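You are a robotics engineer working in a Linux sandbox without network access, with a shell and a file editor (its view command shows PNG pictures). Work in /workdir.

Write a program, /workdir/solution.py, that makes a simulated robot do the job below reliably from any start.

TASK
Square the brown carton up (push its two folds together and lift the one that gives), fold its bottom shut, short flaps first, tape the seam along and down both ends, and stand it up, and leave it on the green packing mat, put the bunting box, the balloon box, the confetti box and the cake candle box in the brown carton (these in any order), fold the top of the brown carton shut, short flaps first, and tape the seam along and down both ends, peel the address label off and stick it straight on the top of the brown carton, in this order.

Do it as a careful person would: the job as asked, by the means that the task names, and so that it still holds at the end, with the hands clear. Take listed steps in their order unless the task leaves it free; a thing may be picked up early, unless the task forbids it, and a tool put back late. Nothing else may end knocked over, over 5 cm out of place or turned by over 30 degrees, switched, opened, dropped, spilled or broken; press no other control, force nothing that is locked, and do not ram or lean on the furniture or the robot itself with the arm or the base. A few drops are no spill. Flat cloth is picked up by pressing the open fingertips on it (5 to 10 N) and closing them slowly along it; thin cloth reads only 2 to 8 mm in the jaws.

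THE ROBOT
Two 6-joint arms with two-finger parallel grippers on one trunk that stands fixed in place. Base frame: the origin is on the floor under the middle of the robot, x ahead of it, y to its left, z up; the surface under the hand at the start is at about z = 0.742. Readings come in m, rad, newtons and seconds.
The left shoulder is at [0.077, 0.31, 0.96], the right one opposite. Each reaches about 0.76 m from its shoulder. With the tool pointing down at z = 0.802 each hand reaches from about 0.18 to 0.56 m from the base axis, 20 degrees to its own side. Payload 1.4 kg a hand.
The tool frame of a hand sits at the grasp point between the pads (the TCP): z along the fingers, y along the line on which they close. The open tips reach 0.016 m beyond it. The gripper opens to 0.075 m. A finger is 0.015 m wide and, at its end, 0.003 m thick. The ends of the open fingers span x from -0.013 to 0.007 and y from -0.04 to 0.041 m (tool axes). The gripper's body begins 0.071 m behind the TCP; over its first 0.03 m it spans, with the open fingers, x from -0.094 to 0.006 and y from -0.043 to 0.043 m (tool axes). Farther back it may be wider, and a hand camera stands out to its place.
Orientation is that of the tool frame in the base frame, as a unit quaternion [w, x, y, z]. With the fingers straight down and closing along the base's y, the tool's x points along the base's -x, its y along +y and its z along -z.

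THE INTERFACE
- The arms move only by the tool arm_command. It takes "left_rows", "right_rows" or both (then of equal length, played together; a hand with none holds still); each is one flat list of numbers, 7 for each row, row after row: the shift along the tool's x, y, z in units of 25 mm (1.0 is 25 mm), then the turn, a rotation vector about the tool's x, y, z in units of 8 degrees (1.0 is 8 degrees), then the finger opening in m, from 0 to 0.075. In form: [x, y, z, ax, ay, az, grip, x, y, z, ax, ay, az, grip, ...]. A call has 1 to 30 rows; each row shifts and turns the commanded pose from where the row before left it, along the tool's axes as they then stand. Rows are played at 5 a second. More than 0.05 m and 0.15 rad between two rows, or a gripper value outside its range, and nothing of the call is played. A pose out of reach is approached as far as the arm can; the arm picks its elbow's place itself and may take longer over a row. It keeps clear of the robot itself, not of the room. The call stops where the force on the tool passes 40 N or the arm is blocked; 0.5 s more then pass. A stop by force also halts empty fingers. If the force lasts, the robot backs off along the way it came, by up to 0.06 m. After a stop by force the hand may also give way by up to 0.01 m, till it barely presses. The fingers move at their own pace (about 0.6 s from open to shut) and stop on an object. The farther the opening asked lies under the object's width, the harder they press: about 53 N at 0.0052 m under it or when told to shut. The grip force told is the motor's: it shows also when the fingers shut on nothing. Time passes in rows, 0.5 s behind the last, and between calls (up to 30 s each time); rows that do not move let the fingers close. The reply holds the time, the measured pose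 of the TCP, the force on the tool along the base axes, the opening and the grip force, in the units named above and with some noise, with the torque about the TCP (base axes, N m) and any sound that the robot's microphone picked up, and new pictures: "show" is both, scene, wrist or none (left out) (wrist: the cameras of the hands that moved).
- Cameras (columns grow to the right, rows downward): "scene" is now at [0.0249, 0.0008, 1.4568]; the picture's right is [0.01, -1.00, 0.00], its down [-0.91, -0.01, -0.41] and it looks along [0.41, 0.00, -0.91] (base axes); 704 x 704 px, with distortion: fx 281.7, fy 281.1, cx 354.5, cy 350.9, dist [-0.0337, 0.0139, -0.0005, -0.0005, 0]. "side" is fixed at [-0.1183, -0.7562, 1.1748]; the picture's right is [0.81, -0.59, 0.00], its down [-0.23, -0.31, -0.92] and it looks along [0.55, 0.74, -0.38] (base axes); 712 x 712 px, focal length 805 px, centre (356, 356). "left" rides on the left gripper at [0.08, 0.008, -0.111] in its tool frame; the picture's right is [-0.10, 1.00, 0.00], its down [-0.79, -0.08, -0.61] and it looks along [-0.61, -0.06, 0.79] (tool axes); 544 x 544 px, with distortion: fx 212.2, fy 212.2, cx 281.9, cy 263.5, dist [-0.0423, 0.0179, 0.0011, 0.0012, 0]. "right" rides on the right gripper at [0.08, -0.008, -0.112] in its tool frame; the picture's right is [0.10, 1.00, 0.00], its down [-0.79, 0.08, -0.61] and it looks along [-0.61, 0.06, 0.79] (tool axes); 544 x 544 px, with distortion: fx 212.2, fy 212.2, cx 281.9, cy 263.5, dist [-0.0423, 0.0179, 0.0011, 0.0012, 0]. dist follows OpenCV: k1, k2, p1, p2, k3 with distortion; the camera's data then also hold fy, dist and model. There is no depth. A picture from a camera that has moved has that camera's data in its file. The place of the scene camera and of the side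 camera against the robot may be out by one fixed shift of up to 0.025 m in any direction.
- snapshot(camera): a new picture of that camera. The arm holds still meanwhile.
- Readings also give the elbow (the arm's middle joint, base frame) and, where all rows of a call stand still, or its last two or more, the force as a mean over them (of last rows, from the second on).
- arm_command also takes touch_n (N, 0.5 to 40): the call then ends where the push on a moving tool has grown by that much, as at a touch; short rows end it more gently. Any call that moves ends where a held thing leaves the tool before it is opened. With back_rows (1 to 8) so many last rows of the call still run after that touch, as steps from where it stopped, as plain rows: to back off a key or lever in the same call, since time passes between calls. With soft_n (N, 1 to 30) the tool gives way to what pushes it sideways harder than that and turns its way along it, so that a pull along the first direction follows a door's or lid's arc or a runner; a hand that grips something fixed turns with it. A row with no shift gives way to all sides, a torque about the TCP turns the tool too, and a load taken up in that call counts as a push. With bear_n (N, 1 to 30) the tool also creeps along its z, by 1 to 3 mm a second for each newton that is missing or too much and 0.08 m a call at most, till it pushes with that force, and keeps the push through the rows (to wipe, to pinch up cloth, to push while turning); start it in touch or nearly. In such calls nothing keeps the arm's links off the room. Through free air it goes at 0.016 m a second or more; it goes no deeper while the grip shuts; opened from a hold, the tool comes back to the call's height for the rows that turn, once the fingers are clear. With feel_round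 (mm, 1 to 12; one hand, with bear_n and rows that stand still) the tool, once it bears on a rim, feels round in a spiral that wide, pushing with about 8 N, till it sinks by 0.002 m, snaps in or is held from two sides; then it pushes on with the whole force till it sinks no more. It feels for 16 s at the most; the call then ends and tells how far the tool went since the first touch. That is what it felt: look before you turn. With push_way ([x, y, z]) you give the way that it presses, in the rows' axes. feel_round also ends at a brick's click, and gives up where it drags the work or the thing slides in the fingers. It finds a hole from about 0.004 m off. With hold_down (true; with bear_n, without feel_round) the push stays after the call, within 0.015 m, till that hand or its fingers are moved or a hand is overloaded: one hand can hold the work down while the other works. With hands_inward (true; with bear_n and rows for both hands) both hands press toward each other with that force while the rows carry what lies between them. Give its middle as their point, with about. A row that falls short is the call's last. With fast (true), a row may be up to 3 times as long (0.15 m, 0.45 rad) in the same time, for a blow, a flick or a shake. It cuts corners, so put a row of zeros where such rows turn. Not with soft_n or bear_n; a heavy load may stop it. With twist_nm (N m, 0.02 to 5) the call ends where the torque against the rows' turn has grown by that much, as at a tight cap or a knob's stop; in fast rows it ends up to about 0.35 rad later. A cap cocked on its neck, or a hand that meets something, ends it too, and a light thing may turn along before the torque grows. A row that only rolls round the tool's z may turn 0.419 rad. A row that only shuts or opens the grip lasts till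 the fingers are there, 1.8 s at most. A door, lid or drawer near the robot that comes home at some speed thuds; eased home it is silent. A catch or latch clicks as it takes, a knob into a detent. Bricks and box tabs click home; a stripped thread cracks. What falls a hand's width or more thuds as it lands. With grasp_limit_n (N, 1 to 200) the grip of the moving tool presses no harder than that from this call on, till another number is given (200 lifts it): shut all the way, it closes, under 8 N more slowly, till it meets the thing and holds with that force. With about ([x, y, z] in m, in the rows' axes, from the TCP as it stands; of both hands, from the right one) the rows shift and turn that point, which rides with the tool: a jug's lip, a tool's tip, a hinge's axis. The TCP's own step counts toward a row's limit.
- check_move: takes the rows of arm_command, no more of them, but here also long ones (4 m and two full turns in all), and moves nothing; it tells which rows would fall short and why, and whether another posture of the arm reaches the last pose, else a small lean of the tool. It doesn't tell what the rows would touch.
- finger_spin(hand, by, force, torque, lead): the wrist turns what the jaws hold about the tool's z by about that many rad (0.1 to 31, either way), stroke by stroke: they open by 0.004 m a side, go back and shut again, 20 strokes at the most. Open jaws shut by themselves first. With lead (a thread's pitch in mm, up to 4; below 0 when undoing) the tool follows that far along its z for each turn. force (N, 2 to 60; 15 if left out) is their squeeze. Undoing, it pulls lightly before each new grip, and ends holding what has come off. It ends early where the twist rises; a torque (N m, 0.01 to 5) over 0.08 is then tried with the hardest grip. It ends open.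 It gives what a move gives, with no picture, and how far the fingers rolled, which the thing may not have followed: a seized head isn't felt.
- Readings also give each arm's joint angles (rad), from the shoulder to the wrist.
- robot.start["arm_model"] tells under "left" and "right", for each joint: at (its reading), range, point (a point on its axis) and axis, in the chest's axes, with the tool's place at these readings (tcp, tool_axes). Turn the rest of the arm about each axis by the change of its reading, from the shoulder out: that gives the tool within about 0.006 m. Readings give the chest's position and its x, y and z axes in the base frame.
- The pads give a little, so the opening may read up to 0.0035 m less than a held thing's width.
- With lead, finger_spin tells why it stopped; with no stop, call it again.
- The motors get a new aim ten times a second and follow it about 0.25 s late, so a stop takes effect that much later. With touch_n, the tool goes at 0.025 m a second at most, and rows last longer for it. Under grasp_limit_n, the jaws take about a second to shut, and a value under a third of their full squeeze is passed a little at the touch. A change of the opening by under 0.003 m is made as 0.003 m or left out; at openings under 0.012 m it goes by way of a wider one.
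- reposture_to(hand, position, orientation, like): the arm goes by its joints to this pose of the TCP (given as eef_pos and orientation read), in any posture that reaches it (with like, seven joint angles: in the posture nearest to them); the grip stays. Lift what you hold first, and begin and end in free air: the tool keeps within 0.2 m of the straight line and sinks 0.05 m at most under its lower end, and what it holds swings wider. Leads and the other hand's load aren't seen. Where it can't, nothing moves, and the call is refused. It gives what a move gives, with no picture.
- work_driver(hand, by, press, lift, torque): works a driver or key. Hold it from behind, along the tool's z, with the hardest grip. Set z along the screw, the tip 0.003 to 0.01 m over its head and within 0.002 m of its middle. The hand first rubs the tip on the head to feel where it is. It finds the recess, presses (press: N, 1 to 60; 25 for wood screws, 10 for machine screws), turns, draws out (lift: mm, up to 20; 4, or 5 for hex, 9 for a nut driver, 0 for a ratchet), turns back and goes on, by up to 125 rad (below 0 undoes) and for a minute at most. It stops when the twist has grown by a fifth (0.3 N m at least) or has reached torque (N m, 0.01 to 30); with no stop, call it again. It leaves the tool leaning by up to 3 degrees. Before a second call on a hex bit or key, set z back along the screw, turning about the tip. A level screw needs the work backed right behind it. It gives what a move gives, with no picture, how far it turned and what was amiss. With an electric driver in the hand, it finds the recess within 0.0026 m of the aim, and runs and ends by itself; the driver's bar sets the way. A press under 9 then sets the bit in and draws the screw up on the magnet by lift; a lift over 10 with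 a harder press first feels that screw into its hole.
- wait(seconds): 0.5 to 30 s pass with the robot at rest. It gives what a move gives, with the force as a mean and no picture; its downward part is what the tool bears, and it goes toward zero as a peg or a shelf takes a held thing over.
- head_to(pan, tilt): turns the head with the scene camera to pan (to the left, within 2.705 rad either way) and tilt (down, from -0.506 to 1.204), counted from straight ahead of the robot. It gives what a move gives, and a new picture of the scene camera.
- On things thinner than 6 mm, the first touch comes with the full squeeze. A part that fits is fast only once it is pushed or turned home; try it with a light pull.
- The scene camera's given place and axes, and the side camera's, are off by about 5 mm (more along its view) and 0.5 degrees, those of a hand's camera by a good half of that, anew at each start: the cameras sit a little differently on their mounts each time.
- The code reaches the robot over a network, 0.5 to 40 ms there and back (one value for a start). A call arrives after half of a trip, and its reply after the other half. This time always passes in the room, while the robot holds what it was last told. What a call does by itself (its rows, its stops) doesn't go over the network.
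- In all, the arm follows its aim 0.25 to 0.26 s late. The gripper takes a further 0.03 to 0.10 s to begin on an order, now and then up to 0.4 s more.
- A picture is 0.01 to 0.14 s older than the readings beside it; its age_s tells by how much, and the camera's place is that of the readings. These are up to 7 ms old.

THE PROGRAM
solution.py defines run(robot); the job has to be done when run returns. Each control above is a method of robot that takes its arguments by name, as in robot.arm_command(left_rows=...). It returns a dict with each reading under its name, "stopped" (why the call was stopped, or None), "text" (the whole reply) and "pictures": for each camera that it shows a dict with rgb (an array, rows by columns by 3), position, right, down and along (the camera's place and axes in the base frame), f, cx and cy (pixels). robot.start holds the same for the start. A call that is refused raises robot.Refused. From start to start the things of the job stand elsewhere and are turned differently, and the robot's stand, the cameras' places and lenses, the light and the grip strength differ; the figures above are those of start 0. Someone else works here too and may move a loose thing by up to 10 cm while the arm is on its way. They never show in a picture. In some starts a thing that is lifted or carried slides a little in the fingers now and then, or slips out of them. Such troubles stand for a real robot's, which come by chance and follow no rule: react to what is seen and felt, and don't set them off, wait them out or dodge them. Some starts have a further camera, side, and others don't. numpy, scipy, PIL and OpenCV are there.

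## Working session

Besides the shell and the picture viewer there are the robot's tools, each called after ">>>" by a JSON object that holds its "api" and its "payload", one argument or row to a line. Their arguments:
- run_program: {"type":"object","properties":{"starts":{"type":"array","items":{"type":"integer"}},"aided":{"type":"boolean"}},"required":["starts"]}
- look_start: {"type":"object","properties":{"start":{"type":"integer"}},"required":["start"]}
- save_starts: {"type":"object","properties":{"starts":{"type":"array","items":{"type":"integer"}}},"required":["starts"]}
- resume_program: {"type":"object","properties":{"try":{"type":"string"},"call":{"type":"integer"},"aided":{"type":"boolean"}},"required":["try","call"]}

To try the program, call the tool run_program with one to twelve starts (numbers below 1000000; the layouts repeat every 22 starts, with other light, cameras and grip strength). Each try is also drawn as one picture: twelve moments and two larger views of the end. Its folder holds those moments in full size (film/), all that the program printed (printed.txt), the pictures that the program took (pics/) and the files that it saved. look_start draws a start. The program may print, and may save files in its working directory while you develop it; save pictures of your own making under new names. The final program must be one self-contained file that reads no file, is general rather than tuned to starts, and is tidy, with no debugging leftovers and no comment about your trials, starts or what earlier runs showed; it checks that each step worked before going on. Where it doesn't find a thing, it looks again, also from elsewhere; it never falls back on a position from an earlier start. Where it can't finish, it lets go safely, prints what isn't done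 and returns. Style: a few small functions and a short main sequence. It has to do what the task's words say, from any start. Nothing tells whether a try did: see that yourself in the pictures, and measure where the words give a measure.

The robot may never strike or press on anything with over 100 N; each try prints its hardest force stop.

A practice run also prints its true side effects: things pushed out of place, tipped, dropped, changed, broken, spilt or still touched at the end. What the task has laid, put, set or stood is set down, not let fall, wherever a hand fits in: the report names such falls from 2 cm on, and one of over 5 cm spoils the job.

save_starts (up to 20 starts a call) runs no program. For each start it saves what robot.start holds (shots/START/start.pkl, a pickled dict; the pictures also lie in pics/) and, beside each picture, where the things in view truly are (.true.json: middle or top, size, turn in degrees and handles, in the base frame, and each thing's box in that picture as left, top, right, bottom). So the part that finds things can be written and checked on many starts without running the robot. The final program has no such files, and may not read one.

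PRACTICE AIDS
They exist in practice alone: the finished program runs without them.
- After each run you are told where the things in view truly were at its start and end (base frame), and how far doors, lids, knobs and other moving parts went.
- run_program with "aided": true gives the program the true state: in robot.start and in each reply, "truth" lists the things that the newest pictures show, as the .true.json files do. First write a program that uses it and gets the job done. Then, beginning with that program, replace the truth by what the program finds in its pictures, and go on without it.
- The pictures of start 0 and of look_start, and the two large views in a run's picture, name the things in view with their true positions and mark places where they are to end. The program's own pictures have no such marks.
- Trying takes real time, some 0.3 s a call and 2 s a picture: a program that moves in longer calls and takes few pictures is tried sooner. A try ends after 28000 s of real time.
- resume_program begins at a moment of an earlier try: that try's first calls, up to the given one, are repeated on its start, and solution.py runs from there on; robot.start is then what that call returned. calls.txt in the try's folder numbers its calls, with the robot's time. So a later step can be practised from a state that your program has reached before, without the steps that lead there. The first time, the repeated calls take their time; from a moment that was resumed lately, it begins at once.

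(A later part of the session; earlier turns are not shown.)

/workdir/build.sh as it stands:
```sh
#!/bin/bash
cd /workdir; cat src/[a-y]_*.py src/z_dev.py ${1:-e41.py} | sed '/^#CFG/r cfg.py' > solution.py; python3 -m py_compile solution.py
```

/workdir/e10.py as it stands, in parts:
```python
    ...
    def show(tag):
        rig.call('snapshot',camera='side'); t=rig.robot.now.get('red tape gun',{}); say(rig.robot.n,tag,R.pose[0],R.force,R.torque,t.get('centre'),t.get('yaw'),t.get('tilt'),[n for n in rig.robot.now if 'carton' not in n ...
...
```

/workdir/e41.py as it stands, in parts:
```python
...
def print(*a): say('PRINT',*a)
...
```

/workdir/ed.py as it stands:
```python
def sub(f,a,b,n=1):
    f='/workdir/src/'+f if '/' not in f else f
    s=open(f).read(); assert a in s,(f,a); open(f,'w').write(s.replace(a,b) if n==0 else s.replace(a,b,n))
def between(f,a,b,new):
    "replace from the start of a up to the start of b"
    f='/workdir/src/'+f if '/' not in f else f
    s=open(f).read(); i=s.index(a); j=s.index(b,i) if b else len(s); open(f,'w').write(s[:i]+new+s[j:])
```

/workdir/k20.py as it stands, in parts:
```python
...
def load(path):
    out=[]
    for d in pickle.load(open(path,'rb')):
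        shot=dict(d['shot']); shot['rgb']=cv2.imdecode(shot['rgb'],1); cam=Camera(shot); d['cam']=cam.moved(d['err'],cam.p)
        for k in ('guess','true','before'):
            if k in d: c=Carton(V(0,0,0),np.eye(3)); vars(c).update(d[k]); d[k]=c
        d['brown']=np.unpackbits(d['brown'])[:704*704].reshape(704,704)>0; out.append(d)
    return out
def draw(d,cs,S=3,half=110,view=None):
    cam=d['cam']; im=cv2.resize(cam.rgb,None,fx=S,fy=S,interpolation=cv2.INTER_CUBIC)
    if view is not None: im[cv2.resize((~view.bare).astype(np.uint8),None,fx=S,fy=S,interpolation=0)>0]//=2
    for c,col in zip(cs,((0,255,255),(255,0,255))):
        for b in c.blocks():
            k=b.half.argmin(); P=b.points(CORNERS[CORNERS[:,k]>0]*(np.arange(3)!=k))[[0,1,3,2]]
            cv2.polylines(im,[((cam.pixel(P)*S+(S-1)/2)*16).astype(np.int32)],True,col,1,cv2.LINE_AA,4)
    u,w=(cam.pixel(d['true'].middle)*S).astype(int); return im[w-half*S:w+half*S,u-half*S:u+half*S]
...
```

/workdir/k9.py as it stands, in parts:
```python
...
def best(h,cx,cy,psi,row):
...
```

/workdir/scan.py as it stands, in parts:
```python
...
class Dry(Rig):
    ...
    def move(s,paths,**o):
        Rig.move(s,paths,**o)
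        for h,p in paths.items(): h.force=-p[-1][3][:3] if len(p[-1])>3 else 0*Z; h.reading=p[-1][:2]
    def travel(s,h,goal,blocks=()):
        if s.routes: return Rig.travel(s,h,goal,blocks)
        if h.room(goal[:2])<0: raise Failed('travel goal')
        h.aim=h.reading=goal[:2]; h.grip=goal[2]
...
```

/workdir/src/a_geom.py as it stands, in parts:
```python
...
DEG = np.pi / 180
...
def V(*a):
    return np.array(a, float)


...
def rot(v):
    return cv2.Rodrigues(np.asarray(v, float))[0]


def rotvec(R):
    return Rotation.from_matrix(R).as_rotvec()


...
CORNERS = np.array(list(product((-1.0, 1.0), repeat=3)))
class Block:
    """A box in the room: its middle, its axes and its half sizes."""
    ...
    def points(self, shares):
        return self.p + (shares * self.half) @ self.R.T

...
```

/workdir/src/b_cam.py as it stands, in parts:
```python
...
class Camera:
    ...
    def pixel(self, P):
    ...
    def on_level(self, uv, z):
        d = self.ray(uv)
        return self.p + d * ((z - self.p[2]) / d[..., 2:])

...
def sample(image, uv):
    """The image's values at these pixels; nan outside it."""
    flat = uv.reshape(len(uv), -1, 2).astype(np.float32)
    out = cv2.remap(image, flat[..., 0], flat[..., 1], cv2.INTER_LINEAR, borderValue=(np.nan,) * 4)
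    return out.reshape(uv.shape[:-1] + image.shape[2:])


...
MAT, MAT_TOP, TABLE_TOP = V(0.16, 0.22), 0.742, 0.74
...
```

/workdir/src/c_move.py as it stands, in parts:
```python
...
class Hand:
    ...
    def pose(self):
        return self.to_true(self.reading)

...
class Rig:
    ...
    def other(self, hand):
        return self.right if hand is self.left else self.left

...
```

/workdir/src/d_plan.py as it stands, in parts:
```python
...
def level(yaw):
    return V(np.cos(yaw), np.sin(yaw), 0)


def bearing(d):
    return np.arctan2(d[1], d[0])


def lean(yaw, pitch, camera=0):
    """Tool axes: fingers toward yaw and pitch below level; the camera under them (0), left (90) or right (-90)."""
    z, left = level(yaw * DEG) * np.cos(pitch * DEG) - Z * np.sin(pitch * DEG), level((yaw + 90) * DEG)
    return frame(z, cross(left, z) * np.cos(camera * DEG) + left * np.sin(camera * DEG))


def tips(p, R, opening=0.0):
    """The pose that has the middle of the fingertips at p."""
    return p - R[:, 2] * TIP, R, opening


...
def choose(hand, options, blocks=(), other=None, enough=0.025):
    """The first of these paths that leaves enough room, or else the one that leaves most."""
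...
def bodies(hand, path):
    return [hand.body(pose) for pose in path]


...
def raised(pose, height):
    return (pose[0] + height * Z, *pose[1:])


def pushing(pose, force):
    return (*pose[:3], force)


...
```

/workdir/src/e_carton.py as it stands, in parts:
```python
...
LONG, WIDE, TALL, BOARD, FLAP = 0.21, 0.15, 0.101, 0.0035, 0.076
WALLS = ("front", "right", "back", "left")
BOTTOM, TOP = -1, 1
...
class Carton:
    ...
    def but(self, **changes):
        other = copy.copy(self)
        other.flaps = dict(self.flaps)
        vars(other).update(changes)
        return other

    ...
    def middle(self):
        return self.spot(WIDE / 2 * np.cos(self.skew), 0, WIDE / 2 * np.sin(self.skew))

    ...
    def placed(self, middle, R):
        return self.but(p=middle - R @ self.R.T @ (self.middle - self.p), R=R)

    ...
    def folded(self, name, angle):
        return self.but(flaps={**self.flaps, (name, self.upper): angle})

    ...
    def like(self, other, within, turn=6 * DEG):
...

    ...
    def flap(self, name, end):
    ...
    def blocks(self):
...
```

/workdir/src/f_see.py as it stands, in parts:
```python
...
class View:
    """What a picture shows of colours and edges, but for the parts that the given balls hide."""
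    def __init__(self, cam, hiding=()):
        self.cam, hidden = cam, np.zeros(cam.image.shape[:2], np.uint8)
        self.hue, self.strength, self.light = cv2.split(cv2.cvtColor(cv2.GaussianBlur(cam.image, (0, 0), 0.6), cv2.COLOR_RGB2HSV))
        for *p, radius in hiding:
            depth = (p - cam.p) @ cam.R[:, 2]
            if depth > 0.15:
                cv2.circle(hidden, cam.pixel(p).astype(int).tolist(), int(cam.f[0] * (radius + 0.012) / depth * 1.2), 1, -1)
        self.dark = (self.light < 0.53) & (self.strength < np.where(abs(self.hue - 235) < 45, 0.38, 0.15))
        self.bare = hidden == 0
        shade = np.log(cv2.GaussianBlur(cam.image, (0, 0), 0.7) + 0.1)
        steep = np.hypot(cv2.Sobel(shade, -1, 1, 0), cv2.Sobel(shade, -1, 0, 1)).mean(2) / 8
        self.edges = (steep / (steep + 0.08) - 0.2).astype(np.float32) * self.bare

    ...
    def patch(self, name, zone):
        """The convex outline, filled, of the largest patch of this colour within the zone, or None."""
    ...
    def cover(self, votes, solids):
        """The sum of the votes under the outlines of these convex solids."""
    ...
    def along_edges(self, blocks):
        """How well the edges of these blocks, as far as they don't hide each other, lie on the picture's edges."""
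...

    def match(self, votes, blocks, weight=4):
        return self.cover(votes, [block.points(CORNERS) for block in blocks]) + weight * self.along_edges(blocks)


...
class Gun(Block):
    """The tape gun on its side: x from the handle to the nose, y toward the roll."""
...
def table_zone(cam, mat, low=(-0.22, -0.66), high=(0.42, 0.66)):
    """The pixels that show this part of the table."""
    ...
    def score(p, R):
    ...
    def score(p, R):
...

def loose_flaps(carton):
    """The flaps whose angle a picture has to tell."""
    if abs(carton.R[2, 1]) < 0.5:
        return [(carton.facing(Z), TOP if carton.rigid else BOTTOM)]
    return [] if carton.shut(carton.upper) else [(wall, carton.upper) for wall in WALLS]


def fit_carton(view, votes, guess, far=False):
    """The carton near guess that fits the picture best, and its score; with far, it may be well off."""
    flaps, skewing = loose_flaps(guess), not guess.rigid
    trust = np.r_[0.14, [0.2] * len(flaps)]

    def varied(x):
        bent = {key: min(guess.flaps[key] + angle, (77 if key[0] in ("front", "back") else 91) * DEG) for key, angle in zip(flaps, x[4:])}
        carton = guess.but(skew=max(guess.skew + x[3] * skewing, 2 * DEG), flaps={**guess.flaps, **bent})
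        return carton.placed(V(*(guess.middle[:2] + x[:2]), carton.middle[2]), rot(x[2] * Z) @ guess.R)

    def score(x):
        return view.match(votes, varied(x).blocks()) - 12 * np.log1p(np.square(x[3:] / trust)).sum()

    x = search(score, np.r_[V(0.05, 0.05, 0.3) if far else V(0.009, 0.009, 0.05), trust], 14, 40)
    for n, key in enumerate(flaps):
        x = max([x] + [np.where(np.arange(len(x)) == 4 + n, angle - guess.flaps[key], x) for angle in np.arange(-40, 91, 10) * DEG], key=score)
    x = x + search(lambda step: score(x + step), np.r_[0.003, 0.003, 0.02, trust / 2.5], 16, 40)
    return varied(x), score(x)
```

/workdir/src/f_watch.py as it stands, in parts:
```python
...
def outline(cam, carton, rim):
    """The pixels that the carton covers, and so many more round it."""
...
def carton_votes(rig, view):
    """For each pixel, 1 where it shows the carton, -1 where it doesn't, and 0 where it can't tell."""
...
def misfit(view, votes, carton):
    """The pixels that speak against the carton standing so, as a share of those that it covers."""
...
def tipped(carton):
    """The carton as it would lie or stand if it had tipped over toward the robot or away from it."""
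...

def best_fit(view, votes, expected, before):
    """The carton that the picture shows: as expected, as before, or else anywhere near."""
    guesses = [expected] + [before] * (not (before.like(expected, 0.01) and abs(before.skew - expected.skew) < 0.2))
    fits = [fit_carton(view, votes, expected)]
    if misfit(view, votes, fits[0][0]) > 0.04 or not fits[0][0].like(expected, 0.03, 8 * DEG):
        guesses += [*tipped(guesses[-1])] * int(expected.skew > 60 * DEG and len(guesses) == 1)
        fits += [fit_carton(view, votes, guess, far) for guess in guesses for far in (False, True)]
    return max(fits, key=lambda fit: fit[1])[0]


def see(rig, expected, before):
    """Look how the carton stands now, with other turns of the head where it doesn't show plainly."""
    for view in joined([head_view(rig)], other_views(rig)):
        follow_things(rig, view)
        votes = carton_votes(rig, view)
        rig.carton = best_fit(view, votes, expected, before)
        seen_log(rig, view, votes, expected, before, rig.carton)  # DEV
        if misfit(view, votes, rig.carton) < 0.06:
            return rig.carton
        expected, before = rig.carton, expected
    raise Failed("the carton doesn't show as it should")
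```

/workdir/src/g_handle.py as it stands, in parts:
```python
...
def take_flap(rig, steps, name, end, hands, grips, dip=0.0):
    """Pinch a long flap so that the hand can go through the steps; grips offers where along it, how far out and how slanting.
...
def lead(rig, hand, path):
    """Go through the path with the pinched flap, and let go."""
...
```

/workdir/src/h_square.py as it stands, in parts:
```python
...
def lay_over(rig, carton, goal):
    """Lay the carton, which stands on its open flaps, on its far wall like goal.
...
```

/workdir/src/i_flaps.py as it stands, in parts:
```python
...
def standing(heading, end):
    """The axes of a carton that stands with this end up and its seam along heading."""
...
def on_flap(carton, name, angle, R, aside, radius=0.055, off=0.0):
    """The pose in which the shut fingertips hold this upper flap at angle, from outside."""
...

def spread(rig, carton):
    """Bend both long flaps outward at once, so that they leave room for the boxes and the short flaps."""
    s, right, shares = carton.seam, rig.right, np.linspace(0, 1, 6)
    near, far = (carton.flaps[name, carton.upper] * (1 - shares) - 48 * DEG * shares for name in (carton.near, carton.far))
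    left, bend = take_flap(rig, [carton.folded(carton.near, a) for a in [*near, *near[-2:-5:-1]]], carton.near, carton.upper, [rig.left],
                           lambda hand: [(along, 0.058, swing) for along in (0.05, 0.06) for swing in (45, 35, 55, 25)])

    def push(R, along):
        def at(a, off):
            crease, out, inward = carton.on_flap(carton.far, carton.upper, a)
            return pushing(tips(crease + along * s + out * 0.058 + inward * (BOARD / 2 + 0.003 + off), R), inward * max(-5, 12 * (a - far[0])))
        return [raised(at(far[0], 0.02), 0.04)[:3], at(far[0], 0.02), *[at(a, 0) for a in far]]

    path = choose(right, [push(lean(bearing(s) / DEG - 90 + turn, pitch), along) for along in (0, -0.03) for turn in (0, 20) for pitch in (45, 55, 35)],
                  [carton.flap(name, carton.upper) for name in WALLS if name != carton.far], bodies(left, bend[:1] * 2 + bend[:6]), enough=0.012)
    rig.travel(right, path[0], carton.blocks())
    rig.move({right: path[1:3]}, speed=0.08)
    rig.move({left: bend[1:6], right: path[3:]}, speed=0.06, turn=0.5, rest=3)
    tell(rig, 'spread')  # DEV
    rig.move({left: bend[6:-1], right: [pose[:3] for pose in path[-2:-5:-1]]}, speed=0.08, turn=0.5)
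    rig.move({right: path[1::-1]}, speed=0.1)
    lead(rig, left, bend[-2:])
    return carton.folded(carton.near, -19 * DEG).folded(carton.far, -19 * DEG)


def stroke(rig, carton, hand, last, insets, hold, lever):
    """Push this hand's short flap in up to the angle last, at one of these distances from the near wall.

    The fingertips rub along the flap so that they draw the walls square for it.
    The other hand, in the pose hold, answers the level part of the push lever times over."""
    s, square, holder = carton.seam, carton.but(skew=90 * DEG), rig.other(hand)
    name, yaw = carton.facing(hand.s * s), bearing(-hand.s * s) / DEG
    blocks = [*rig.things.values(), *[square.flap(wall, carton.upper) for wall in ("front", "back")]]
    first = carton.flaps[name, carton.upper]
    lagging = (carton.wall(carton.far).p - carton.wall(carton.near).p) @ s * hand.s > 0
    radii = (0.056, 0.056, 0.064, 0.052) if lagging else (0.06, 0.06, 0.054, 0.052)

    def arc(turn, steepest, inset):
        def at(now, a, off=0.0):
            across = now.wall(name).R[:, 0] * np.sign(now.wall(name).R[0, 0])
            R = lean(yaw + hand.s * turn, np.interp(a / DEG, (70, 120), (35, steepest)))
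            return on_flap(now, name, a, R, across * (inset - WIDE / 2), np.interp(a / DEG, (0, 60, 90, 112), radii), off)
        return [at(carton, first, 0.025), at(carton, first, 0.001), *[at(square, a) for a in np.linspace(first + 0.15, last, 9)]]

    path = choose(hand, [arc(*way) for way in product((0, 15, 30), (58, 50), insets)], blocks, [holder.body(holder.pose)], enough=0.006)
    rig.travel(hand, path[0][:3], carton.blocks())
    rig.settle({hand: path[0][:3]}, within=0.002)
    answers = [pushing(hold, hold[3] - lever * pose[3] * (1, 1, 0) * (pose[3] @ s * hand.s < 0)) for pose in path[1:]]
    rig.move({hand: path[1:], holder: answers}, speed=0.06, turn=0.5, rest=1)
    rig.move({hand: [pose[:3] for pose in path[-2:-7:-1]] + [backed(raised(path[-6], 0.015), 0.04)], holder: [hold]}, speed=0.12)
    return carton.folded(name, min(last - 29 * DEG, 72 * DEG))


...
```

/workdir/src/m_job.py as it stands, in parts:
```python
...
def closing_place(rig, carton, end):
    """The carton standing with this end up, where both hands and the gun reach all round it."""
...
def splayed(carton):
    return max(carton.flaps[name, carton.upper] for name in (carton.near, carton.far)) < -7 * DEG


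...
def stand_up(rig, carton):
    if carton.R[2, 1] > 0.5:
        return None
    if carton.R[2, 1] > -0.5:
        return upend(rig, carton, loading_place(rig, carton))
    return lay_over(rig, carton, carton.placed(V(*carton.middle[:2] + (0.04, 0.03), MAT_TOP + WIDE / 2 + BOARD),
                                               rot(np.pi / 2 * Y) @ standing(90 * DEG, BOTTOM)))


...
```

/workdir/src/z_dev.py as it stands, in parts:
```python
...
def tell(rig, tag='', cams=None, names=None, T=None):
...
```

```bash
cd /workdir; cat lib.py | head -20; python3 - <<'E'
from ed import *
sub('/workdir/k20.py',"d['brown']=np.unpackbits(d['brown'])[:704*704].reshape(704,704)>0; out.append(d)","out.append(d)")
E
cat > k22.py <<'E'
from k20 import *
import lib,time
class R: pass
def mk(d):
    rig=R(); rig.drawings=d['drawings']; rig.things={k:(Gun(*b[:2]) if k=='gun' else Block(*b)) for k,b in d['things'].items()}; rig.carton=d['before']; rig.mat=d['mat']
    v=View(d['cam'],d['balls']); return rig,v,carton_votes(rig,v)
def fl(c): return [round(c.flaps[f]/DEG) for f in loose_flaps(c)]
def desc(c): return '%s up %s head %.0f skew %.0f %s'%(c.middle.round(3),c.R[2].round(0),bearing(c.seam)/DEG,c.skew/DEG,fl(c))
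if __name__=='__main__':
    run,ns=sys.argv[1],[int(a) for a in sys.argv[2:]]
    for d in load(f'runs/{run}/sees.pkl'):
        if d['n'] in ns or d['n']+1 in ns or not ns:
            rig,v,votes=mk(d); t=time.time(); a=best_fit(v,votes,d['guess'],d['before'])
            print(d['n'],d['stage'],desc(a),'misfit %.3f %.1fs'%(misfit(v,votes,a),time.time()-t),'| logged',desc(d['true']))
E
cat > t1.py <<'E'
from k22 import *
D={d['n']:d for d in load('runs/086_start1/sees.pkl')}; ims=[]
for n in (312,322,340,350):
    d=D[n]; rig,v,votes=mk(d); c=d['true']; print(n,desc(c))
    for name in (c.near,c.far):
        sc=[v.match(votes,c.folded(name,a*DEG).blocks()) for a in range(-45,46,5)]; print('  ',name,(np.array(sc)-max(sc)).round().astype(int))
    ims.append(draw(d,[],4,70))
cv2.imwrite('/tmp/m.png',np.hstack(ims[1::2])[...,::-1])
E
python3 t1.py
```

```text
import glob
exec(''.join(open(f).read() for f in sorted(glob.glob('/workdir/src/[a-y]_*.py'))))
np.set_printoptions(precision=3, suppress=True, linewidth=170)
def say(*a): pass
class H(Hand):
    def __init__(s,side): s.side,s.s,s.grip=side,SIDE[side],0.0; s.hold(); s.error=ERROR_MEAN*0; s.trim=np.zeros(3); s.astray=False
312 [0.462 0.005 0.794] up [0. 1. 0.] head 94 skew 90 [-3, 1, -26, 3]
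   back [-283 -259 -203 -141    0  -83 -297 -298 -237 -233 -217 -224 -137  -75 -173 -196 -192 -203 -217]
   front [ -849  -884  -863  -817  -752  -667  -463   -46     0  -387  -604  -810 -1012 -1225 -1441 -1668 -1861 -2026 -2079]
322 [0.447 0.006 0.794] up [-0.  1.  0.] head 92 skew 90 [-2, 0, -29, 2]
   back [-405 -367 -337 -173    0 -294 -409 -392 -349 -320 -310 -284 -232 -127 -154 -300 -330 -343 -362]
   front [ -864  -911  -886  -831  -766  -668  -420    -6     0  -357  -562  -762  -958 -1180 -1392 -1630 -1832 -2018 -2062]
340 [0.452 0.014 0.794] up [-0.  1.  0.] head 93 skew 90 [-8, 0, -31, 3]
   back [-239 -186 -158    0  -24 -255 -288 -293 -281 -254 -217 -192 -204  -24  -90 -205 -203 -215 -230]
   front [ -725  -771  -742  -709  -616  -334     0   -68  -399  -623  -823 -1009 -1216 -1431 -1646 -1864 -2045 -2211 -2263]
350 [0.444 0.005 0.794] up [0. 1. 0.] head 92 skew 90 [-8, 0, 20, 2]
   back [-136 -104  -98    0  -65 -253 -317 -308 -262 -230 -202 -185 -181  -72  -20 -123 -179 -162 -169]
   front [ -728  -775  -752  -695  -618  -387    -8     0  -371  -602  -788  -977 -1190 -1412 -1637 -1874 -2061 -2162 -2277]
```

View /tmp/m.png

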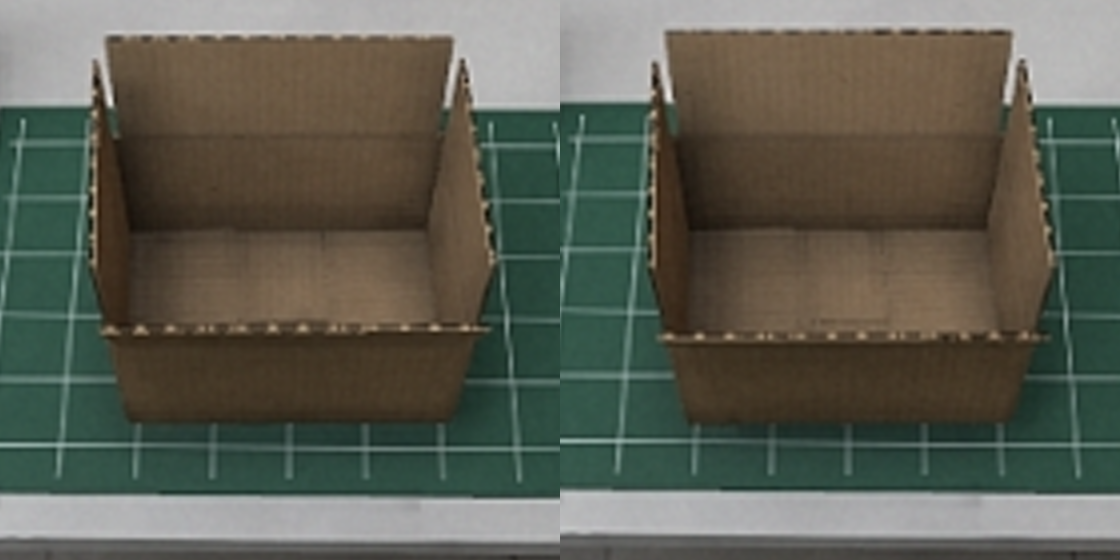

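```bash
cd /workdir; python3 - <<'E'
from ed import *
between('f_watch.py','def best_fit(','def see(','''def anywhere(view, votes, guess):
    """Of all turns of the guess, each moved onto the largest brown patch, the one that fits best."""
    mask = view.patch("carton", (votes > 0) & table_zone(view.cam, guess.middle, (-0.3, -0.35), (0.3, 0.35)))
    if mask is None:
        return guess

    def moved(turn):
        carton = guess.placed(guess.middle, rot(turn * Z) @ guess.R)
        here, there = (view.cam.on_level(np.argwhere(part).mean(0)[::-1], guess.middle[2]) for part in (outline(view.cam, carton, 0), mask))
        return carton.but(p=carton.p + there - here)

    return max(map(moved, np.arange(-84, 85, 6) * DEG), key=lambda carton: view.match(votes, carton.blocks()))


def best_fit(view, votes, expected, before):
    """The carton that the picture shows: as expected, as before, tipped over, or any of these elsewhere."""
    fits = [fit_carton(view, votes, expected)]
    if misfit(view, votes, fits[0][0]) > 0.02 or not fits[0][0].like(expected, 0.03, 8 * DEG):
        guesses = [expected] + [before] * (not (before.like(expected, 0.01) and abs(before.skew - expected.skew) < 0.2))
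        if expected.skew > 60 * DEG and abs(before.R[2] @ expected.R[2]) > 0.5:
            guesses += tipped(before)
        fits += [fit_carton(view, votes, start) for start in guesses[1:] + [anywhere(view, votes, guess) for guess in guesses]]
    return max(fits, key=lambda fit: fit[1])[0]


''')
sub('f_see.py','''def fit_carton(view, votes, guess, far=False):
    """The carton near guess that fits the picture best, and its score; with far, it may be well off."""''','''def fit_carton(view, votes, guess):
    """The carton near guess that fits the picture best, and its score."""''')
sub('f_see.py','np.r_[V(0.05, 0.05, 0.3) if far else V(0.009, 0.009, 0.05), trust]','np.r_[0.009, 0.009, 0.05, trust]')
sub('f_see.py','- 12 * np.log1p','- PW * np.log1p')
sub('f_see.py','def loose_flaps','PW=12\ndef loose_flaps')
E
cat > t2.py <<'E'
from k22 import *
from multiprocessing import Pool
def one(a):
    run,pw,kick=a; lib.PW=pw; out=[]; T=0; rng=np.random.default_rng(1)
    D=load(f'runs/{run}/sees.pkl'); last=None
    for d in D:
        key=(d['stage'],)
        if key==last and d['stage'] in ('set_aside','fold_right','upend') : continue
        last=key
        rig,v,votes=mk(d); g,b=d['guess'],d['before']
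        if kick:
            sh=level(rng.uniform(0,7))*0.09; R=rot(Z*rng.uniform(-0.7,0.7)); g,b=(c.placed(c.middle+sh,R@c.R) for c in (g,b))
        t=time.time(); a=best_fit(v,votes,g,b); T=max(T,time.time()-t); c=d['true']
        e=np.linalg.norm((a.middle-c.middle))*1000; r=np.linalg.norm(rotvec(a.R@c.R.T))/DEG; f=max([abs(a.flaps[k]-c.flaps[k])/DEG for k in loose_flaps(c)]+[0]); 
        if e>8 or r>3 or f>8 or abs(a.skew-c.skew)>5*DEG: out.append('  %s %d %s: %s | logged %s m %.3f'%(run,d['n'],d['stage'],desc(a),desc(c),misfit(v,votes,a)))
    return out+['%s n%d maxT %.1f'%(run,len(D),T)]
if __name__=='__main__':
    pw,kick=float(sys.argv[1]),int(sys.argv[2])
    with Pool(2) as p:
        for o in p.imap(one,[(r,pw,kick) for r in sys.argv[3:]]): print('\n'.join(o),flush=True)
E
time python3 t2.py 30 0 085_start2 085_start7 086_start1 085_start0
```

```text
085_start2 n22 maxT 2.8
  085_start7 293 lay_over: [ 0.397 -0.023  0.868] up [ 0. -1.  0.] head 45 skew 90 [] | logged [ 0.348 -0.016  0.808] up [ 0. -0. -1.] head 77 skew 88 [-23] m 0.003
  085_start7 295 upend: [ 0.429 -0.048  0.821] up [ 0. -0. -1.] head 46 skew 90 [-23] | logged [ 0.348 -0.016  0.808] up [ 0. -0. -1.] head 77 skew 88 [-23] m 0.028
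085_start7 n20 maxT 16.4
  086_start1 350 slide: [0.448 0.005 0.794] up [ 0.  1. -0.] head 92 skew 90 [-9, 0, -31, 2] | logged [0.444 0.005 0.794] up [0. 1. 0.] head 92 skew 90 [-8, 0, 20, 2] m 0.008
086_start1 n14 maxT 2.9
  085_start0 348 spread: [ 0.459 -0.042  0.794] up [ 0.  1. -0.] head 95 skew 90 [-2, 2, 23, 2] | logged [ 0.455 -0.04   0.794] up [0. 1. 0.] head 95 skew 90 [-2, 2, 5, 2] m 0.006
  085_start0 424 spread: [ 0.454 -0.034  0.794] up [ 0.  1. -0.] head 95 skew 90 [-2, 2, 2, 2] | logged [ 0.45  -0.03   0.794] up [-0.  1.  0.] head 95 skew 90 [-2, 2, 25, 3] m 0.006
  085_start0 461 spread: [ 0.454 -0.033  0.794] up [ 0.  1. -0.] head 95 skew 90 [-2, 2, 25, 3] | logged [ 0.449 -0.031  0.794] up [0. 1. 0.] head 95 skew 90 [-2, 1, 3, 3] m 0.005
  085_start0 471 slide: [0.448 0.001 0.794] up [ 0.  1. -0.] head 91 skew 90 [-2, 3, 3, 3] | logged [0.443 0.003 0.794] up [-0.  1.  0.] head 91 skew 90 [-2, 3, 26, 3] m 0.008
085_start0 n34 maxT 2.9
real	2m40.325s
user	3m47.619s
sys	0m0.724s
```

```bash
cd /workdir; cat > t1.py <<'E'
from k22 import *
D={d['n']:d for d in load('runs/085_start0/sees.pkl')}; ims=[]
for n in (348,471):
    d=D[n]; rig,v,votes=mk(d); c=d['true'].but(p=d['true'].p+V(0.004,0,0)); print(n,desc(c))
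    for name in (c.near,):
        sc=[v.cover(votes,[b.points(CORNERS) for b in c.folded(name,a*DEG).blocks()]) for a in range(-10,36,2)]; print('  cover',(np.array(sc)-max(sc)).round().astype(int))
        sc=[4*v.along_edges(c.folded(name,a*DEG).blocks()) for a in range(-10,36,2)]; print('  edges',(np.array(sc)-max(sc)).round().astype(int))
    ims.append(draw(d,[],4,60))
e=dict(d); cam=copy.copy(d['cam']); cam.rgb=np.repeat(((v.edges+0.2)*255).clip(0,255).astype(np.uint8)[...,None],3,2); e['cam']=cam; ims.append(draw(e,[],4,60))
cv2.imwrite('/tmp/m.png',np.hstack(ims)[...,::-1])
E
python3 t1.py
```

```text
348 [ 0.459 -0.04   0.794] up [0. 1. 0.] head 95 skew 90 [-2, 2, 5, 2]
  cover [-6 -4 -2  0  0 -1 -1 -1 -1 -1 -1 -1 -1 -1 -1 -1 -1 -1 -1 -1 -1 -1 -1]
  edges [-247 -256 -263 -249 -193 -122  -67  -37  -24  -33  -84 -130 -167 -153 -119  -64  -21    0  -13 -107 -151 -175 -181]
471 [0.447 0.003 0.794] up [-0.  1.  0.] head 91 skew 90 [-2, 3, 26, 3]
  cover [-3 -2 -1  0  0  0  0  0  0  0  0  0  0  0  0  0  0  0  0  0  0  0  0]
  edges [-290 -279 -279 -237 -147  -95  -67  -49 -104 -176 -207 -226 -250 -262 -246 -185 -108  -41   -5    0 -103 -166 -214]
```

View /tmp/m.png

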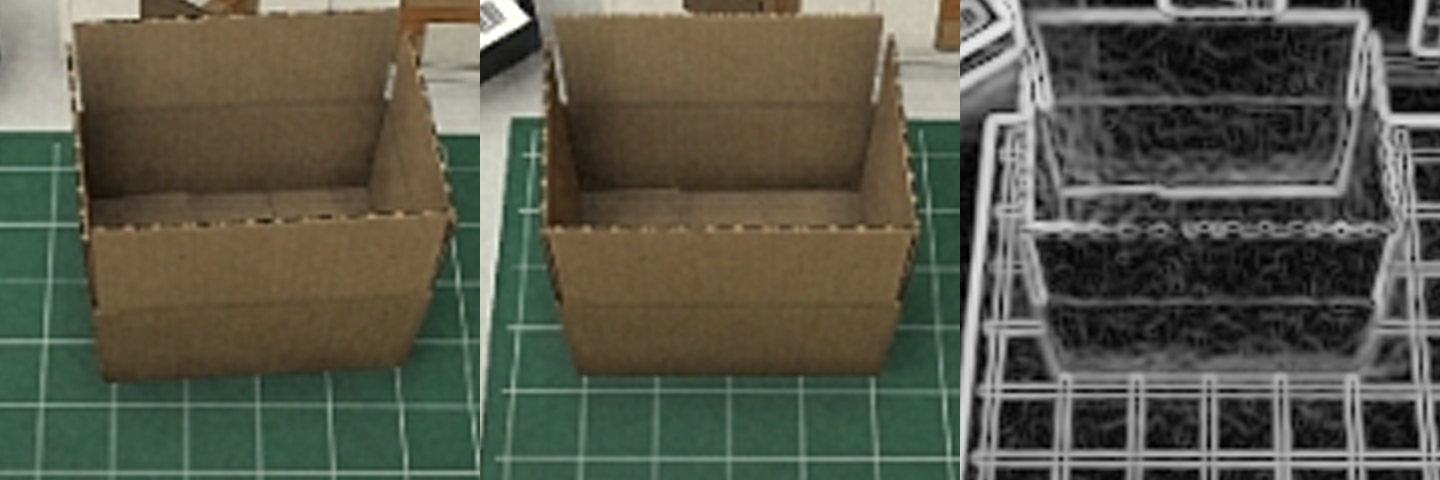

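```bash
cd /workdir; python3 - <<'E'
from ed import *
sub('f_see.py','''        self.edges = (steep''','''        self.shade = shade.mean(2)
        self.edges = (steep''')
sub('f_see.py','''    def match(self''','''    def fluting(self, flap):
        """How much the picture flickers along the flap's free edge, where the card's flutes show."""
        shades = sample(self.shade, self.cam.pixel(flap.points(Y + np.linspace(-0.9, 0.9, int(flap.half[0] / 0.002))[:, None] * X)))
        steps = np.nan_to_num(abs(np.diff(shades)))
        return float((steps / (steps + 0.08)).sum())

    def match(self''')
sub('f_see.py','''        return view.match(votes, varied(x).blocks()) - PW''','''        carton = varied(x)
        return view.match(votes, carton.blocks()) + FW * sum(view.fluting(carton.flap(*key)) for key in flaps) - PW''')
sub('f_see.py','PW=12','PW=20; FW=10')
E
cat > t1.py <<'E'
from k22 import *
for run,ns in (('085_start0',(348,471)),('086_start1',(350,)),('085_start3',(0,)),('085_start5',(0,)),('085_start6',(0,))):
  L=load(f'runs/{run}/sees.pkl'); D={d['n']:d for d in L}; D[0]=[d for d in L if d['stage']=='spread'][0]
  for n in ns:
    d=D[n]; rig,v,votes=mk(d); c=d['true'].but(p=d['true'].p+V(0.004,0,0)); print(run,n,desc(c))
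    sc=[10*v.fluting(c.folded(c.near,a*DEG).flap(c.near,TOP)) for a in range(-34,36,3)]; print('  flute',(np.array(sc)).round().astype(int))
E
python3 t1.py; grep -n -A8 '^def sample' src/b_cam.py
```

```text
085_start0 348 [ 0.459 -0.04   0.794] up [0. 1. 0.] head 95 skew 90 [-2, 2, 5, 2]
  flute [ 73  72  60  60  61  56  60  56  52  53  47  55 113 230 158 101 104 117 124 132 136 134 125 122]
085_start0 471 [0.447 0.003 0.794] up [-0.  1.  0.] head 91 skew 90 [-2, 3, 26, 3]
  flute [ 53  57  54  70  59  56  56  49  52  51  51  67 203 157 109 113 111 110 115 117 125 128 130 125]
086_start1 350 [0.448 0.005 0.794] up [0. 1. 0.] head 92 skew 90 [-8, 0, 20, 2]
  flute [ 72 183 229 116 117 111 110 104 110 105 112 108 106 103 116 124 124 123 134 133 122 118 114 117]
085_start3 0 [ 0.461 -0.034  0.794] up [-0.  1.  0.] head 95 skew 90 [2, 2, -2, 3]
  flute [ 66  76  60  60  62  61  56  60  49  63 156 262 134 130 126 129 132 127 128 132 139 140 131 123]
085_start5 0 [ 0.459 -0.046  0.794] up [0. 1. 0.] head 94 skew 90 [-1, 3, 3, 1]
  flute [ 70  72  70  59  63  48  58  59  62  44  51  59 141 243 133 126 122 122 132 132 138 127 130 120]
085_start6 0 [ 0.463 -0.033  0.794] up [-0.  1.  0.] head 94 skew 90 [0, 1, -3, 3]
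  flute [ 54  57  46  51  38  49  45  48  50  47 145 259 136 115 111 115 115 119 129 126 110 102 106 104]
44:def sample(image, uv):
45-    """The image's values at these pixels; nan outside it."""
46-    flat = uv.reshape(len(uv), -1, 2).astype(np.float32)
47-    out = cv2.remap(image, flat[..., 0], flat[..., 1], cv2.INTER_LINEAR, borderValue=(np.nan,) * 4)
48-    return out.reshape(uv.shape[:-1] + image.shape[2:])
49-
50-
51-# ---------------------------------------------------------------- the mat as a measuring grid
52-
```

```bash
cd /workdir; python3 - <<'E'
from ed import *
sub('f_see.py','PW=20; FW=10','PW=20; FW=18')
sub('f_see.py','np.arange(-40, 91, 10) * DEG','np.arange(-40, 91, 3) * DEG')
E
time python3 t2.py 20 0 085_start0 085_start2 085_start7 086_start1 085_start3 085_start5 085_start6 085_start4
```

```text
  085_start0 172 slide: [ 0.48  -0.063  0.868] up [ 0. -1.  0.] head 107 skew 77 [1, 0, -33, 1] | logged [ 0.479 -0.06   0.868] up [-0. -1.  0.] head 106 skew 78 [-1, -1, -22, 1] m 0.006
  085_start0 250 tuck: [ 0.475 -0.052  0.868] up [ 0. -1.  0.] head 105 skew 87 [40, 86, -40, 76] | logged [ 0.475 -0.052  0.868] up [-0. -1.  0.] head 105 skew 87 [41, 85, -40, 91] m 0.003
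  085_start0 424 spread: [ 0.454 -0.033  0.794] up [ 0.  1. -0.] head 95 skew 90 [-2, 1, 3, 2] | logged [ 0.45  -0.03   0.794] up [-0.  1.  0.] head 95 skew 90 [-2, 2, 25, 3] m 0.007
  085_start0 433 slide: [ 0.454 -0.034  0.794] up [ 0.  1. -0.] head 95 skew 90 [-2, 3, 3, 2] | logged [ 0.45  -0.031  0.794] up [-0.  1.  0.] head 95 skew 90 [-2, 2, 26, 2] m 0.006
  085_start0 471 slide: [0.449 0.001 0.794] up [ 0.  1. -0.] head 91 skew 90 [-3, 2, 2, 1] | logged [0.443 0.003 0.794] up [-0.  1.  0.] head 91 skew 90 [-2, 3, 26, 3] m 0.012
085_start0 n34 maxT 3.9
  085_start2 41 set_aside: [ 0.493 -0.026  0.748] up [0. 0. 1.] head 70 skew 2 [9] | logged [ 0.489 -0.025  0.748] up [-0.  0.  1.] head 69 skew 2 [-5] m 0.004
085_start2 n22 maxT 3.6
  085_start7 42 set_aside: [0.462 0.038 0.748] up [0. 0. 1.] head 91 skew 2 [9] | logged [0.458 0.038 0.748] up [ 0. -0.  1.] head 91 skew 2 [-5] m 0.004
  085_start7 208 tuck: [ 0.483 -0.051  0.868] up [ 0. -1.  0.] head 107 skew 89 [38, 85, -35, -11] | logged [ 0.482 -0.052  0.868] up [-0. -1.  0.] head 107 skew 88 [40, 85, -34, 89] m 0.007
  085_start7 218 slide: [ 0.478 -0.055  0.868] up [ 0. -1.  0.] head 105 skew 88 [37, 85, -32, -8] | logged [ 0.476 -0.056  0.868] up [ 0. -1.  0.] head 106 skew 88 [38, 85, -29, 91] m 0.007
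  085_start7 293 lay_over: [ 0.397 -0.023  0.868] up [ 0. -1.  0.] head 45 skew 90 [] | logged [ 0.348 -0.016  0.808] up [ 0. -0. -1.] head 77 skew 88 [-23] m 0.003
  085_start7 295 upend: [ 0.394 -0.02   0.794] up [ 0.  1. -0.] head 45 skew 90 [-4, -1, 2, -1] | logged [ 0.348 -0.016  0.808] up [ 0. -0. -1.] head 77 skew 88 [-23] m 0.014
085_start7 n20 maxT 18.7
  086_start1 350 slide: [0.448 0.004 0.794] up [ 0.  1. -0.] head 91 skew 90 [-8, 1, -29, 0] | logged [0.444 0.005 0.794] up [0. 1. 0.] head 92 skew 90 [-8, 0, 20, 2] m 0.009
  086_start1 377 slide: [0.448 0.004 0.794] up [ 0.  1. -0.] head 92 skew 90 [-7, 0, -30, 0] | logged [0.444 0.005 0.794] up [-0.  1.  0.] head 92 skew 90 [-8, 0, 20, 2] m 0.008
086_start1 n14 maxT 3.8
  085_start3 221 tuck: [ 0.472 -0.061  0.868] up [ 0. -1.  0.] head 106 skew 88 [36, 83, -35, 73] | logged [ 0.471 -0.063  0.868] up [-0. -1.  0.] head 106 skew 88 [38, 83, -32, 91] m 0.002
085_start3 n31 maxT 3.7
  085_start5 45 set_aside: [ 0.472 -0.04   0.748] up [0. 0. 1.] head 112 skew 2 [11] | logged [ 0.468 -0.041  0.748] up [0. 0. 1.] head 111 skew 2 [-6] m 0.004
085_start5 n32 maxT 19.9
  085_start6 243 tuck: [ 0.472 -0.058  0.868] up [ 0. -1.  0.] head 106 skew 88 [36, 87, -32, -5] | logged [ 0.47  -0.059  0.868] up [ 0. -1.  0.] head 106 skew 88 [40, 86, -31, 88] m 0.004
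  085_start6 414 spread: [ 0.453 -0.028  0.794] up [ 0.  1. -0.] head 93 skew 90 [-4, 0, -1, 3] | logged [ 0.453 -0.028  0.794] up [0. 1. 0.] head 93 skew 90 [0, 1, 19, 2] m 0.009
  085_start6 423 slide: [ 0.457 -0.028  0.794] up [ 0.  1. -0.] head 93 skew 90 [-1, 0, -4, 3] | logged [ 0.453 -0.028  0.794] up [-0.  1.  0.] head 93 skew 90 [-1, 2, 20, 6] m 0.010
  085_start6 432 slide: [ 0.458 -0.028  0.794] up [ 0.  1. -0.] head 93 skew 90 [-1, 0, -5, 3] | logged [ 0.453 -0.028  0.794] up [-0.  1.  0.] head 93 skew 90 [0, 1, 19, 7] m 0.009
  085_start6 441 slide: [ 0.457 -0.029  0.794] up [ 0.  1. -0.] head 93 skew 90 [-1, 0, -5, 2] | logged [ 0.453 -0.028  0.794] up [0. 1. 0.] head 93 skew 90 [-1, 1, 20, 7] m 0.010
  085_start6 450 slide: [ 0.458 -0.028  0.794] up [ 0.  1. -0.] head 93 skew 90 [-1, 1, -5, 2] | logged [ 0.453 -0.028  0.794] up [0. 1. 0.] head 93 skew 90 [0, 3, 19, 5] m 0.009
  085_start6 459 slide: [ 0.458 -0.029  0.794] up [ 0.  1. -0.] head 92 skew 90 [0, 4, -5, 3] | logged [ 0.453 -0.028  0.794] up [0. 1. 0.] head 93 skew 90 [-1, 6, 19, 7] m 0.008
085_start6 n32 maxT 4.3
  085_start4 265 spread: [ 0.479 -0.152  0.868] up [ 0. -1.  0.] head 142 skew 87 [-3, 0, -32, 2] | logged [ 0.446 -0.136  0.867] up [ 0. -1.  0.] head 174 skew 86 [-1, 1, -32, 2] m 0.006
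085_start4 n26 maxT 19.7
real	8m0.249s
user	14m17.242s
sys	0m1.434s
```

```bash
cd /workdir; python3 - <<'E'
from ed import *
sub('f_see.py','''        return view.match(votes, carton.blocks()) + FW * sum(view.fluting(carton.flap(*key)) for key in flaps) - PW''','''        flutes = view.fluting(carton.flap(*near)) if len(flaps) > 1 else 0
        return view.match(votes, carton.blocks()) + 18 * flutes - 20''')
sub('f_see.py','PW=20; FW=18\n','')
sub('f_see.py','''    flaps, skewing = loose_flaps(guess), not guess.rigid''','''    flaps, near, skewing = loose_flaps(guess), (guess.near, guess.upper), not guess.rigid''')
between('i_flaps.py','def spread(','def stroke(','''def spread(rig, carton):
    """Bend both long flaps outward at once, so that they leave room for the boxes and the short flaps."""
    s, right, shares = carton.seam, rig.right, np.linspace(0, 1, 6)
    near, far = (carton.flaps[name, carton.upper] * (1 - shares) - last * DEG * shares for name, last in ((carton.near, 33), (carton.far, 36)))
    left, bend = take_flap(rig, [carton.folded(carton.near, a) for a in [*near, *near[-2:-5:-1]]], carton.near, carton.upper, [rig.left],
                           lambda hand: [(along, 0.058, swing) for along in (0.05, 0.06) for swing in (45, 35, 55, 25)])

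    def push(R, along):
        def at(a, off):
            crease, out, inward = carton.on_flap(carton.far, carton.upper, a)
            return pushing(tips(crease + along * s + out * 0.06 + inward * (BOARD / 2 + 0.003 + off), R), inward * max(-8, 30 * (a - far[0])))
        return [raised(at(far[0], 0.02), 0.04)[:3], at(far[0], 0.02), *[at(a, 0) for a in far]]

    path = choose(right, [push(lean(bearing(s) / DEG - 90 + turn, pitch), along) for along in (0, -0.03) for turn in (0, 20) for pitch in (45, 55, 35)],
                  [carton.flap(name, carton.upper) for name in WALLS if name != carton.far], bodies(left, bend[:1] * 2 + bend[:6]), enough=0.012)
    answers = [pushing(pose, other[3] * (-1, -1, 0.6)) for pose, other in zip(bend[1:6], path[3:])]
    rig.travel(right, path[0], carton.blocks())
    rig.move({right: path[1:3]}, speed=0.08)
    rig.move({left: answers, right: path[3:]}, speed=0.06, turn=0.5, rest=3)
    tell(rig, 'spread')  # DEV
    rig.move({left: bend[6:-1], right: [pose[:3] for pose in path[-2:-5:-1]]}, speed=0.08, turn=0.5)
    rig.move({right: path[1::-1]}, speed=0.1)
    lead(rig, left, bend[-2:])
    return carton.folded(carton.near, -12 * DEG).folded(carton.far, -12 * DEG)


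''')
sub('m_job.py','< -7 * DEG','< -4 * DEG')
sub('m_job.py','''    return lay_over(rig, carton, carton.placed(V(*carton.middle[:2] + (0.04, 0.03), MAT_TOP + WIDE / 2 + BOARD),
                                               rot(np.pi / 2 * Y) @ standing(90 * DEG, BOTTOM)))''','''    middle = V(*closing_place(rig, carton, BOTTOM).middle[:2] + (0.042, 0.03), MAT_TOP + WIDE / 2 + BOARD)
    return lay_over(rig, carton, carton.placed(middle, rot(np.pi / 2 * Y) @ standing(90 * DEG, BOTTOM)))''')
E
cat scan.py | head -40; ./build.sh; python3 k18.py 0 2 4 7; timeout 500 python3 t2.py 20 0 085_start6 085_start0 | cut -c1-200
```

```text
"dev: kinematic feasibility of the steps"
import lib
from lib import *
NOTES=[]
def _say(*a):
    if a[0].strip() in('choose',): NOTES.append((float(a[2]),a[1][0]+':'+str(a[-1]).split(',')[0]))
    if a[0].strip() in('stow',): NOTES.append((float(a[2]),str(a[3]).split(',')[0]+'|'+a[5].split(',')[0]))
lib.say=_say; lib.tell=lambda *a,**k:None; lib.gun_log=lib.tell; lib.NAMES=()
src=open('/workdir/src/z_dev.py').read(); exec(src[src.index('def why('):src.index('_move=Rig')],lib.__dict__)
class Dry(Rig):
    routes=False
    def __init__(s,mat):
        s.left,s.right=s.hands=[H('left'),H('right')]; s.mat=V(*mat); s.things={}; s.heard=set(); s.strips={BOTTOM:3,TOP:3}; s.whole_strip=True
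        for h in s.hands: h.aim=h.reading=parked(h); h.opening=0.003; h.force=np.zeros(3)
    def play(s,tracks,**o):
        for h,t in tracks.items(): h.aim=h.reading=t[-1][0]; h.grip=h.opening=t[-1][1]
    def move(s,paths,**o):
        Rig.move(s,paths,**o)
        for h,p in paths.items(): h.force=-p[-1][3][:3] if len(p[-1])>3 else 0*Z; h.reading=p[-1][:2]
    def travel(s,h,goal,blocks=()):
        if s.routes: return Rig.travel(s,h,goal,blocks)
        if h.room(goal[:2])<0: raise Failed('travel goal')
        h.aim=h.reading=goal[:2]; h.grip=goal[2]
    def grip(s,h,o,**k): h.grip=o; return {35:0.003,200:0.022}.get(k.get('grasp_limit_n'),o)
    def settle(s,poses,**k): s.move({h:[p] for h,p in poses.items()})
_ch=lib.choose_hand
def choose_hand(rig,ways,blocks,hands,enough=0.025):
    n=len(NOTES)
    try: return _ch(rig,ways,blocks,hands,enough)
    finally: del NOTES[n:]
lib.choose_hand=choose_hand
def trial(f):
    NOTES.clear()
    try: f()
    except Failed as e: return '   X %-14s'%(min(NOTES)[1].split()[0] if NOTES and min(NOTES)[0]<-0.01 else str(e)[2:16])
    m=min(NOTES+[(0.01,'')]); return '%4d %-14s'%(m[0]*1000,(m[1].split() or [''])[0][:14] if m[0]<0.006 else '')
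def stand(x,y,psi,end):
    c=Carton(V(0,0,0),LYING,90*DEG)
    if end==TOP:
        for w in WALLS: c.flaps[w,BOTTOM]=90*DEG
0 [ 0.435 -0.05 ] 3s 2; 5; 6; 2; 5; 5; 1; 1
2 [0.485 0.   ] 3s 2; 5; 6; 2; 5; 5; 1; 1
4 [0.585 0.1  ] 4s 4; 5; 6; 2; 5 [(-1, 'blk13/ball32@4')]; 5; 1; 1
7 [0.435 0.05 ] 4s 2; 5; 6; 2; 5; 5; 1; 1
  085_start6 414 spread: [ 0.458 -0.03   0.794] up [ 0.  1. -0.] head 93 skew 90 [-1, 1, -4, 4] | logged [ 0.453 -0.028  0.794] up [0. 1. 0.] head 93 skew 90 [0, 1, 19, 2] m 0.006
  085_start6 423 slide: [ 0.458 -0.029  0.794] up [ 0.  1. -0.] head 93 skew 90 [0, 1, -5, 4] | logged [ 0.453 -0.028  0.794] up [-0.  1.  0.] head 93 skew 90 [-1, 2, 20, 6] m 0.006
  085_start6 432 slide: [ 0.458 -0.029  0.794] up [ 0.  1. -0.] head 92 skew 90 [0, 0, -5, 4] | logged [ 0.453 -0.028  0.794] up [-0.  1.  0.] head 93 skew 90 [0, 1, 19, 7] m 0.006
  085_start6 441 slide: [ 0.458 -0.029  0.794] up [ 0.  1. -0.] head 93 skew 90 [0, 1, -5, 4] | logged [ 0.453 -0.028  0.794] up [0. 1. 0.] head 93 skew 90 [-1, 1, 20, 7] m 0.006
  085_start6 450 slide: [ 0.458 -0.029  0.794] up [ 0.  1. -0.] head 93 skew 90 [-1, 3, -5, 7] | logged [ 0.453 -0.028  0.794] up [0. 1. 0.] head 93 skew 90 [0, 3, 19, 5] m 0.004
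  085_start6 459 slide: [ 0.458 -0.029  0.794] up [ 0.  1. -0.] head 92 skew 90 [0, 6, -5, 4] | logged [ 0.453 -0.028  0.794] up [0. 1. 0.] head 93 skew 90 [-1, 6, 19, 7] m 0.004
085_start6 n32 maxT 3.7
  085_start0 424 spread: [ 0.453 -0.034  0.794] up [ 0.  1. -0.] head 95 skew 90 [-2, 2, 3, 3] | logged [ 0.45  -0.03   0.794] up [-0.  1.  0.] head 95 skew 90 [-2, 2, 25, 3] m 0.004
  085_start0 433 slide: [ 0.454 -0.034  0.794] up [ 0.  1. -0.] head 95 skew 90 [-2, 1, 3, 3] | logged [ 0.45  -0.031  0.794] up [-0.  1.  0.] head 95 skew 90 [-2, 2, 26, 2] m 0.005
  085_start0 471 slide: [0.448 0.001 0.794] up [ 0.  1. -0.] head 91 skew 90 [-3, 2, 3, 3] | logged [0.443 0.003 0.794] up [-0.  1.  0.] head 91 skew 90 [-2, 3, 26, 3] m 0.009
085_start0 n34 maxT 18.4
```

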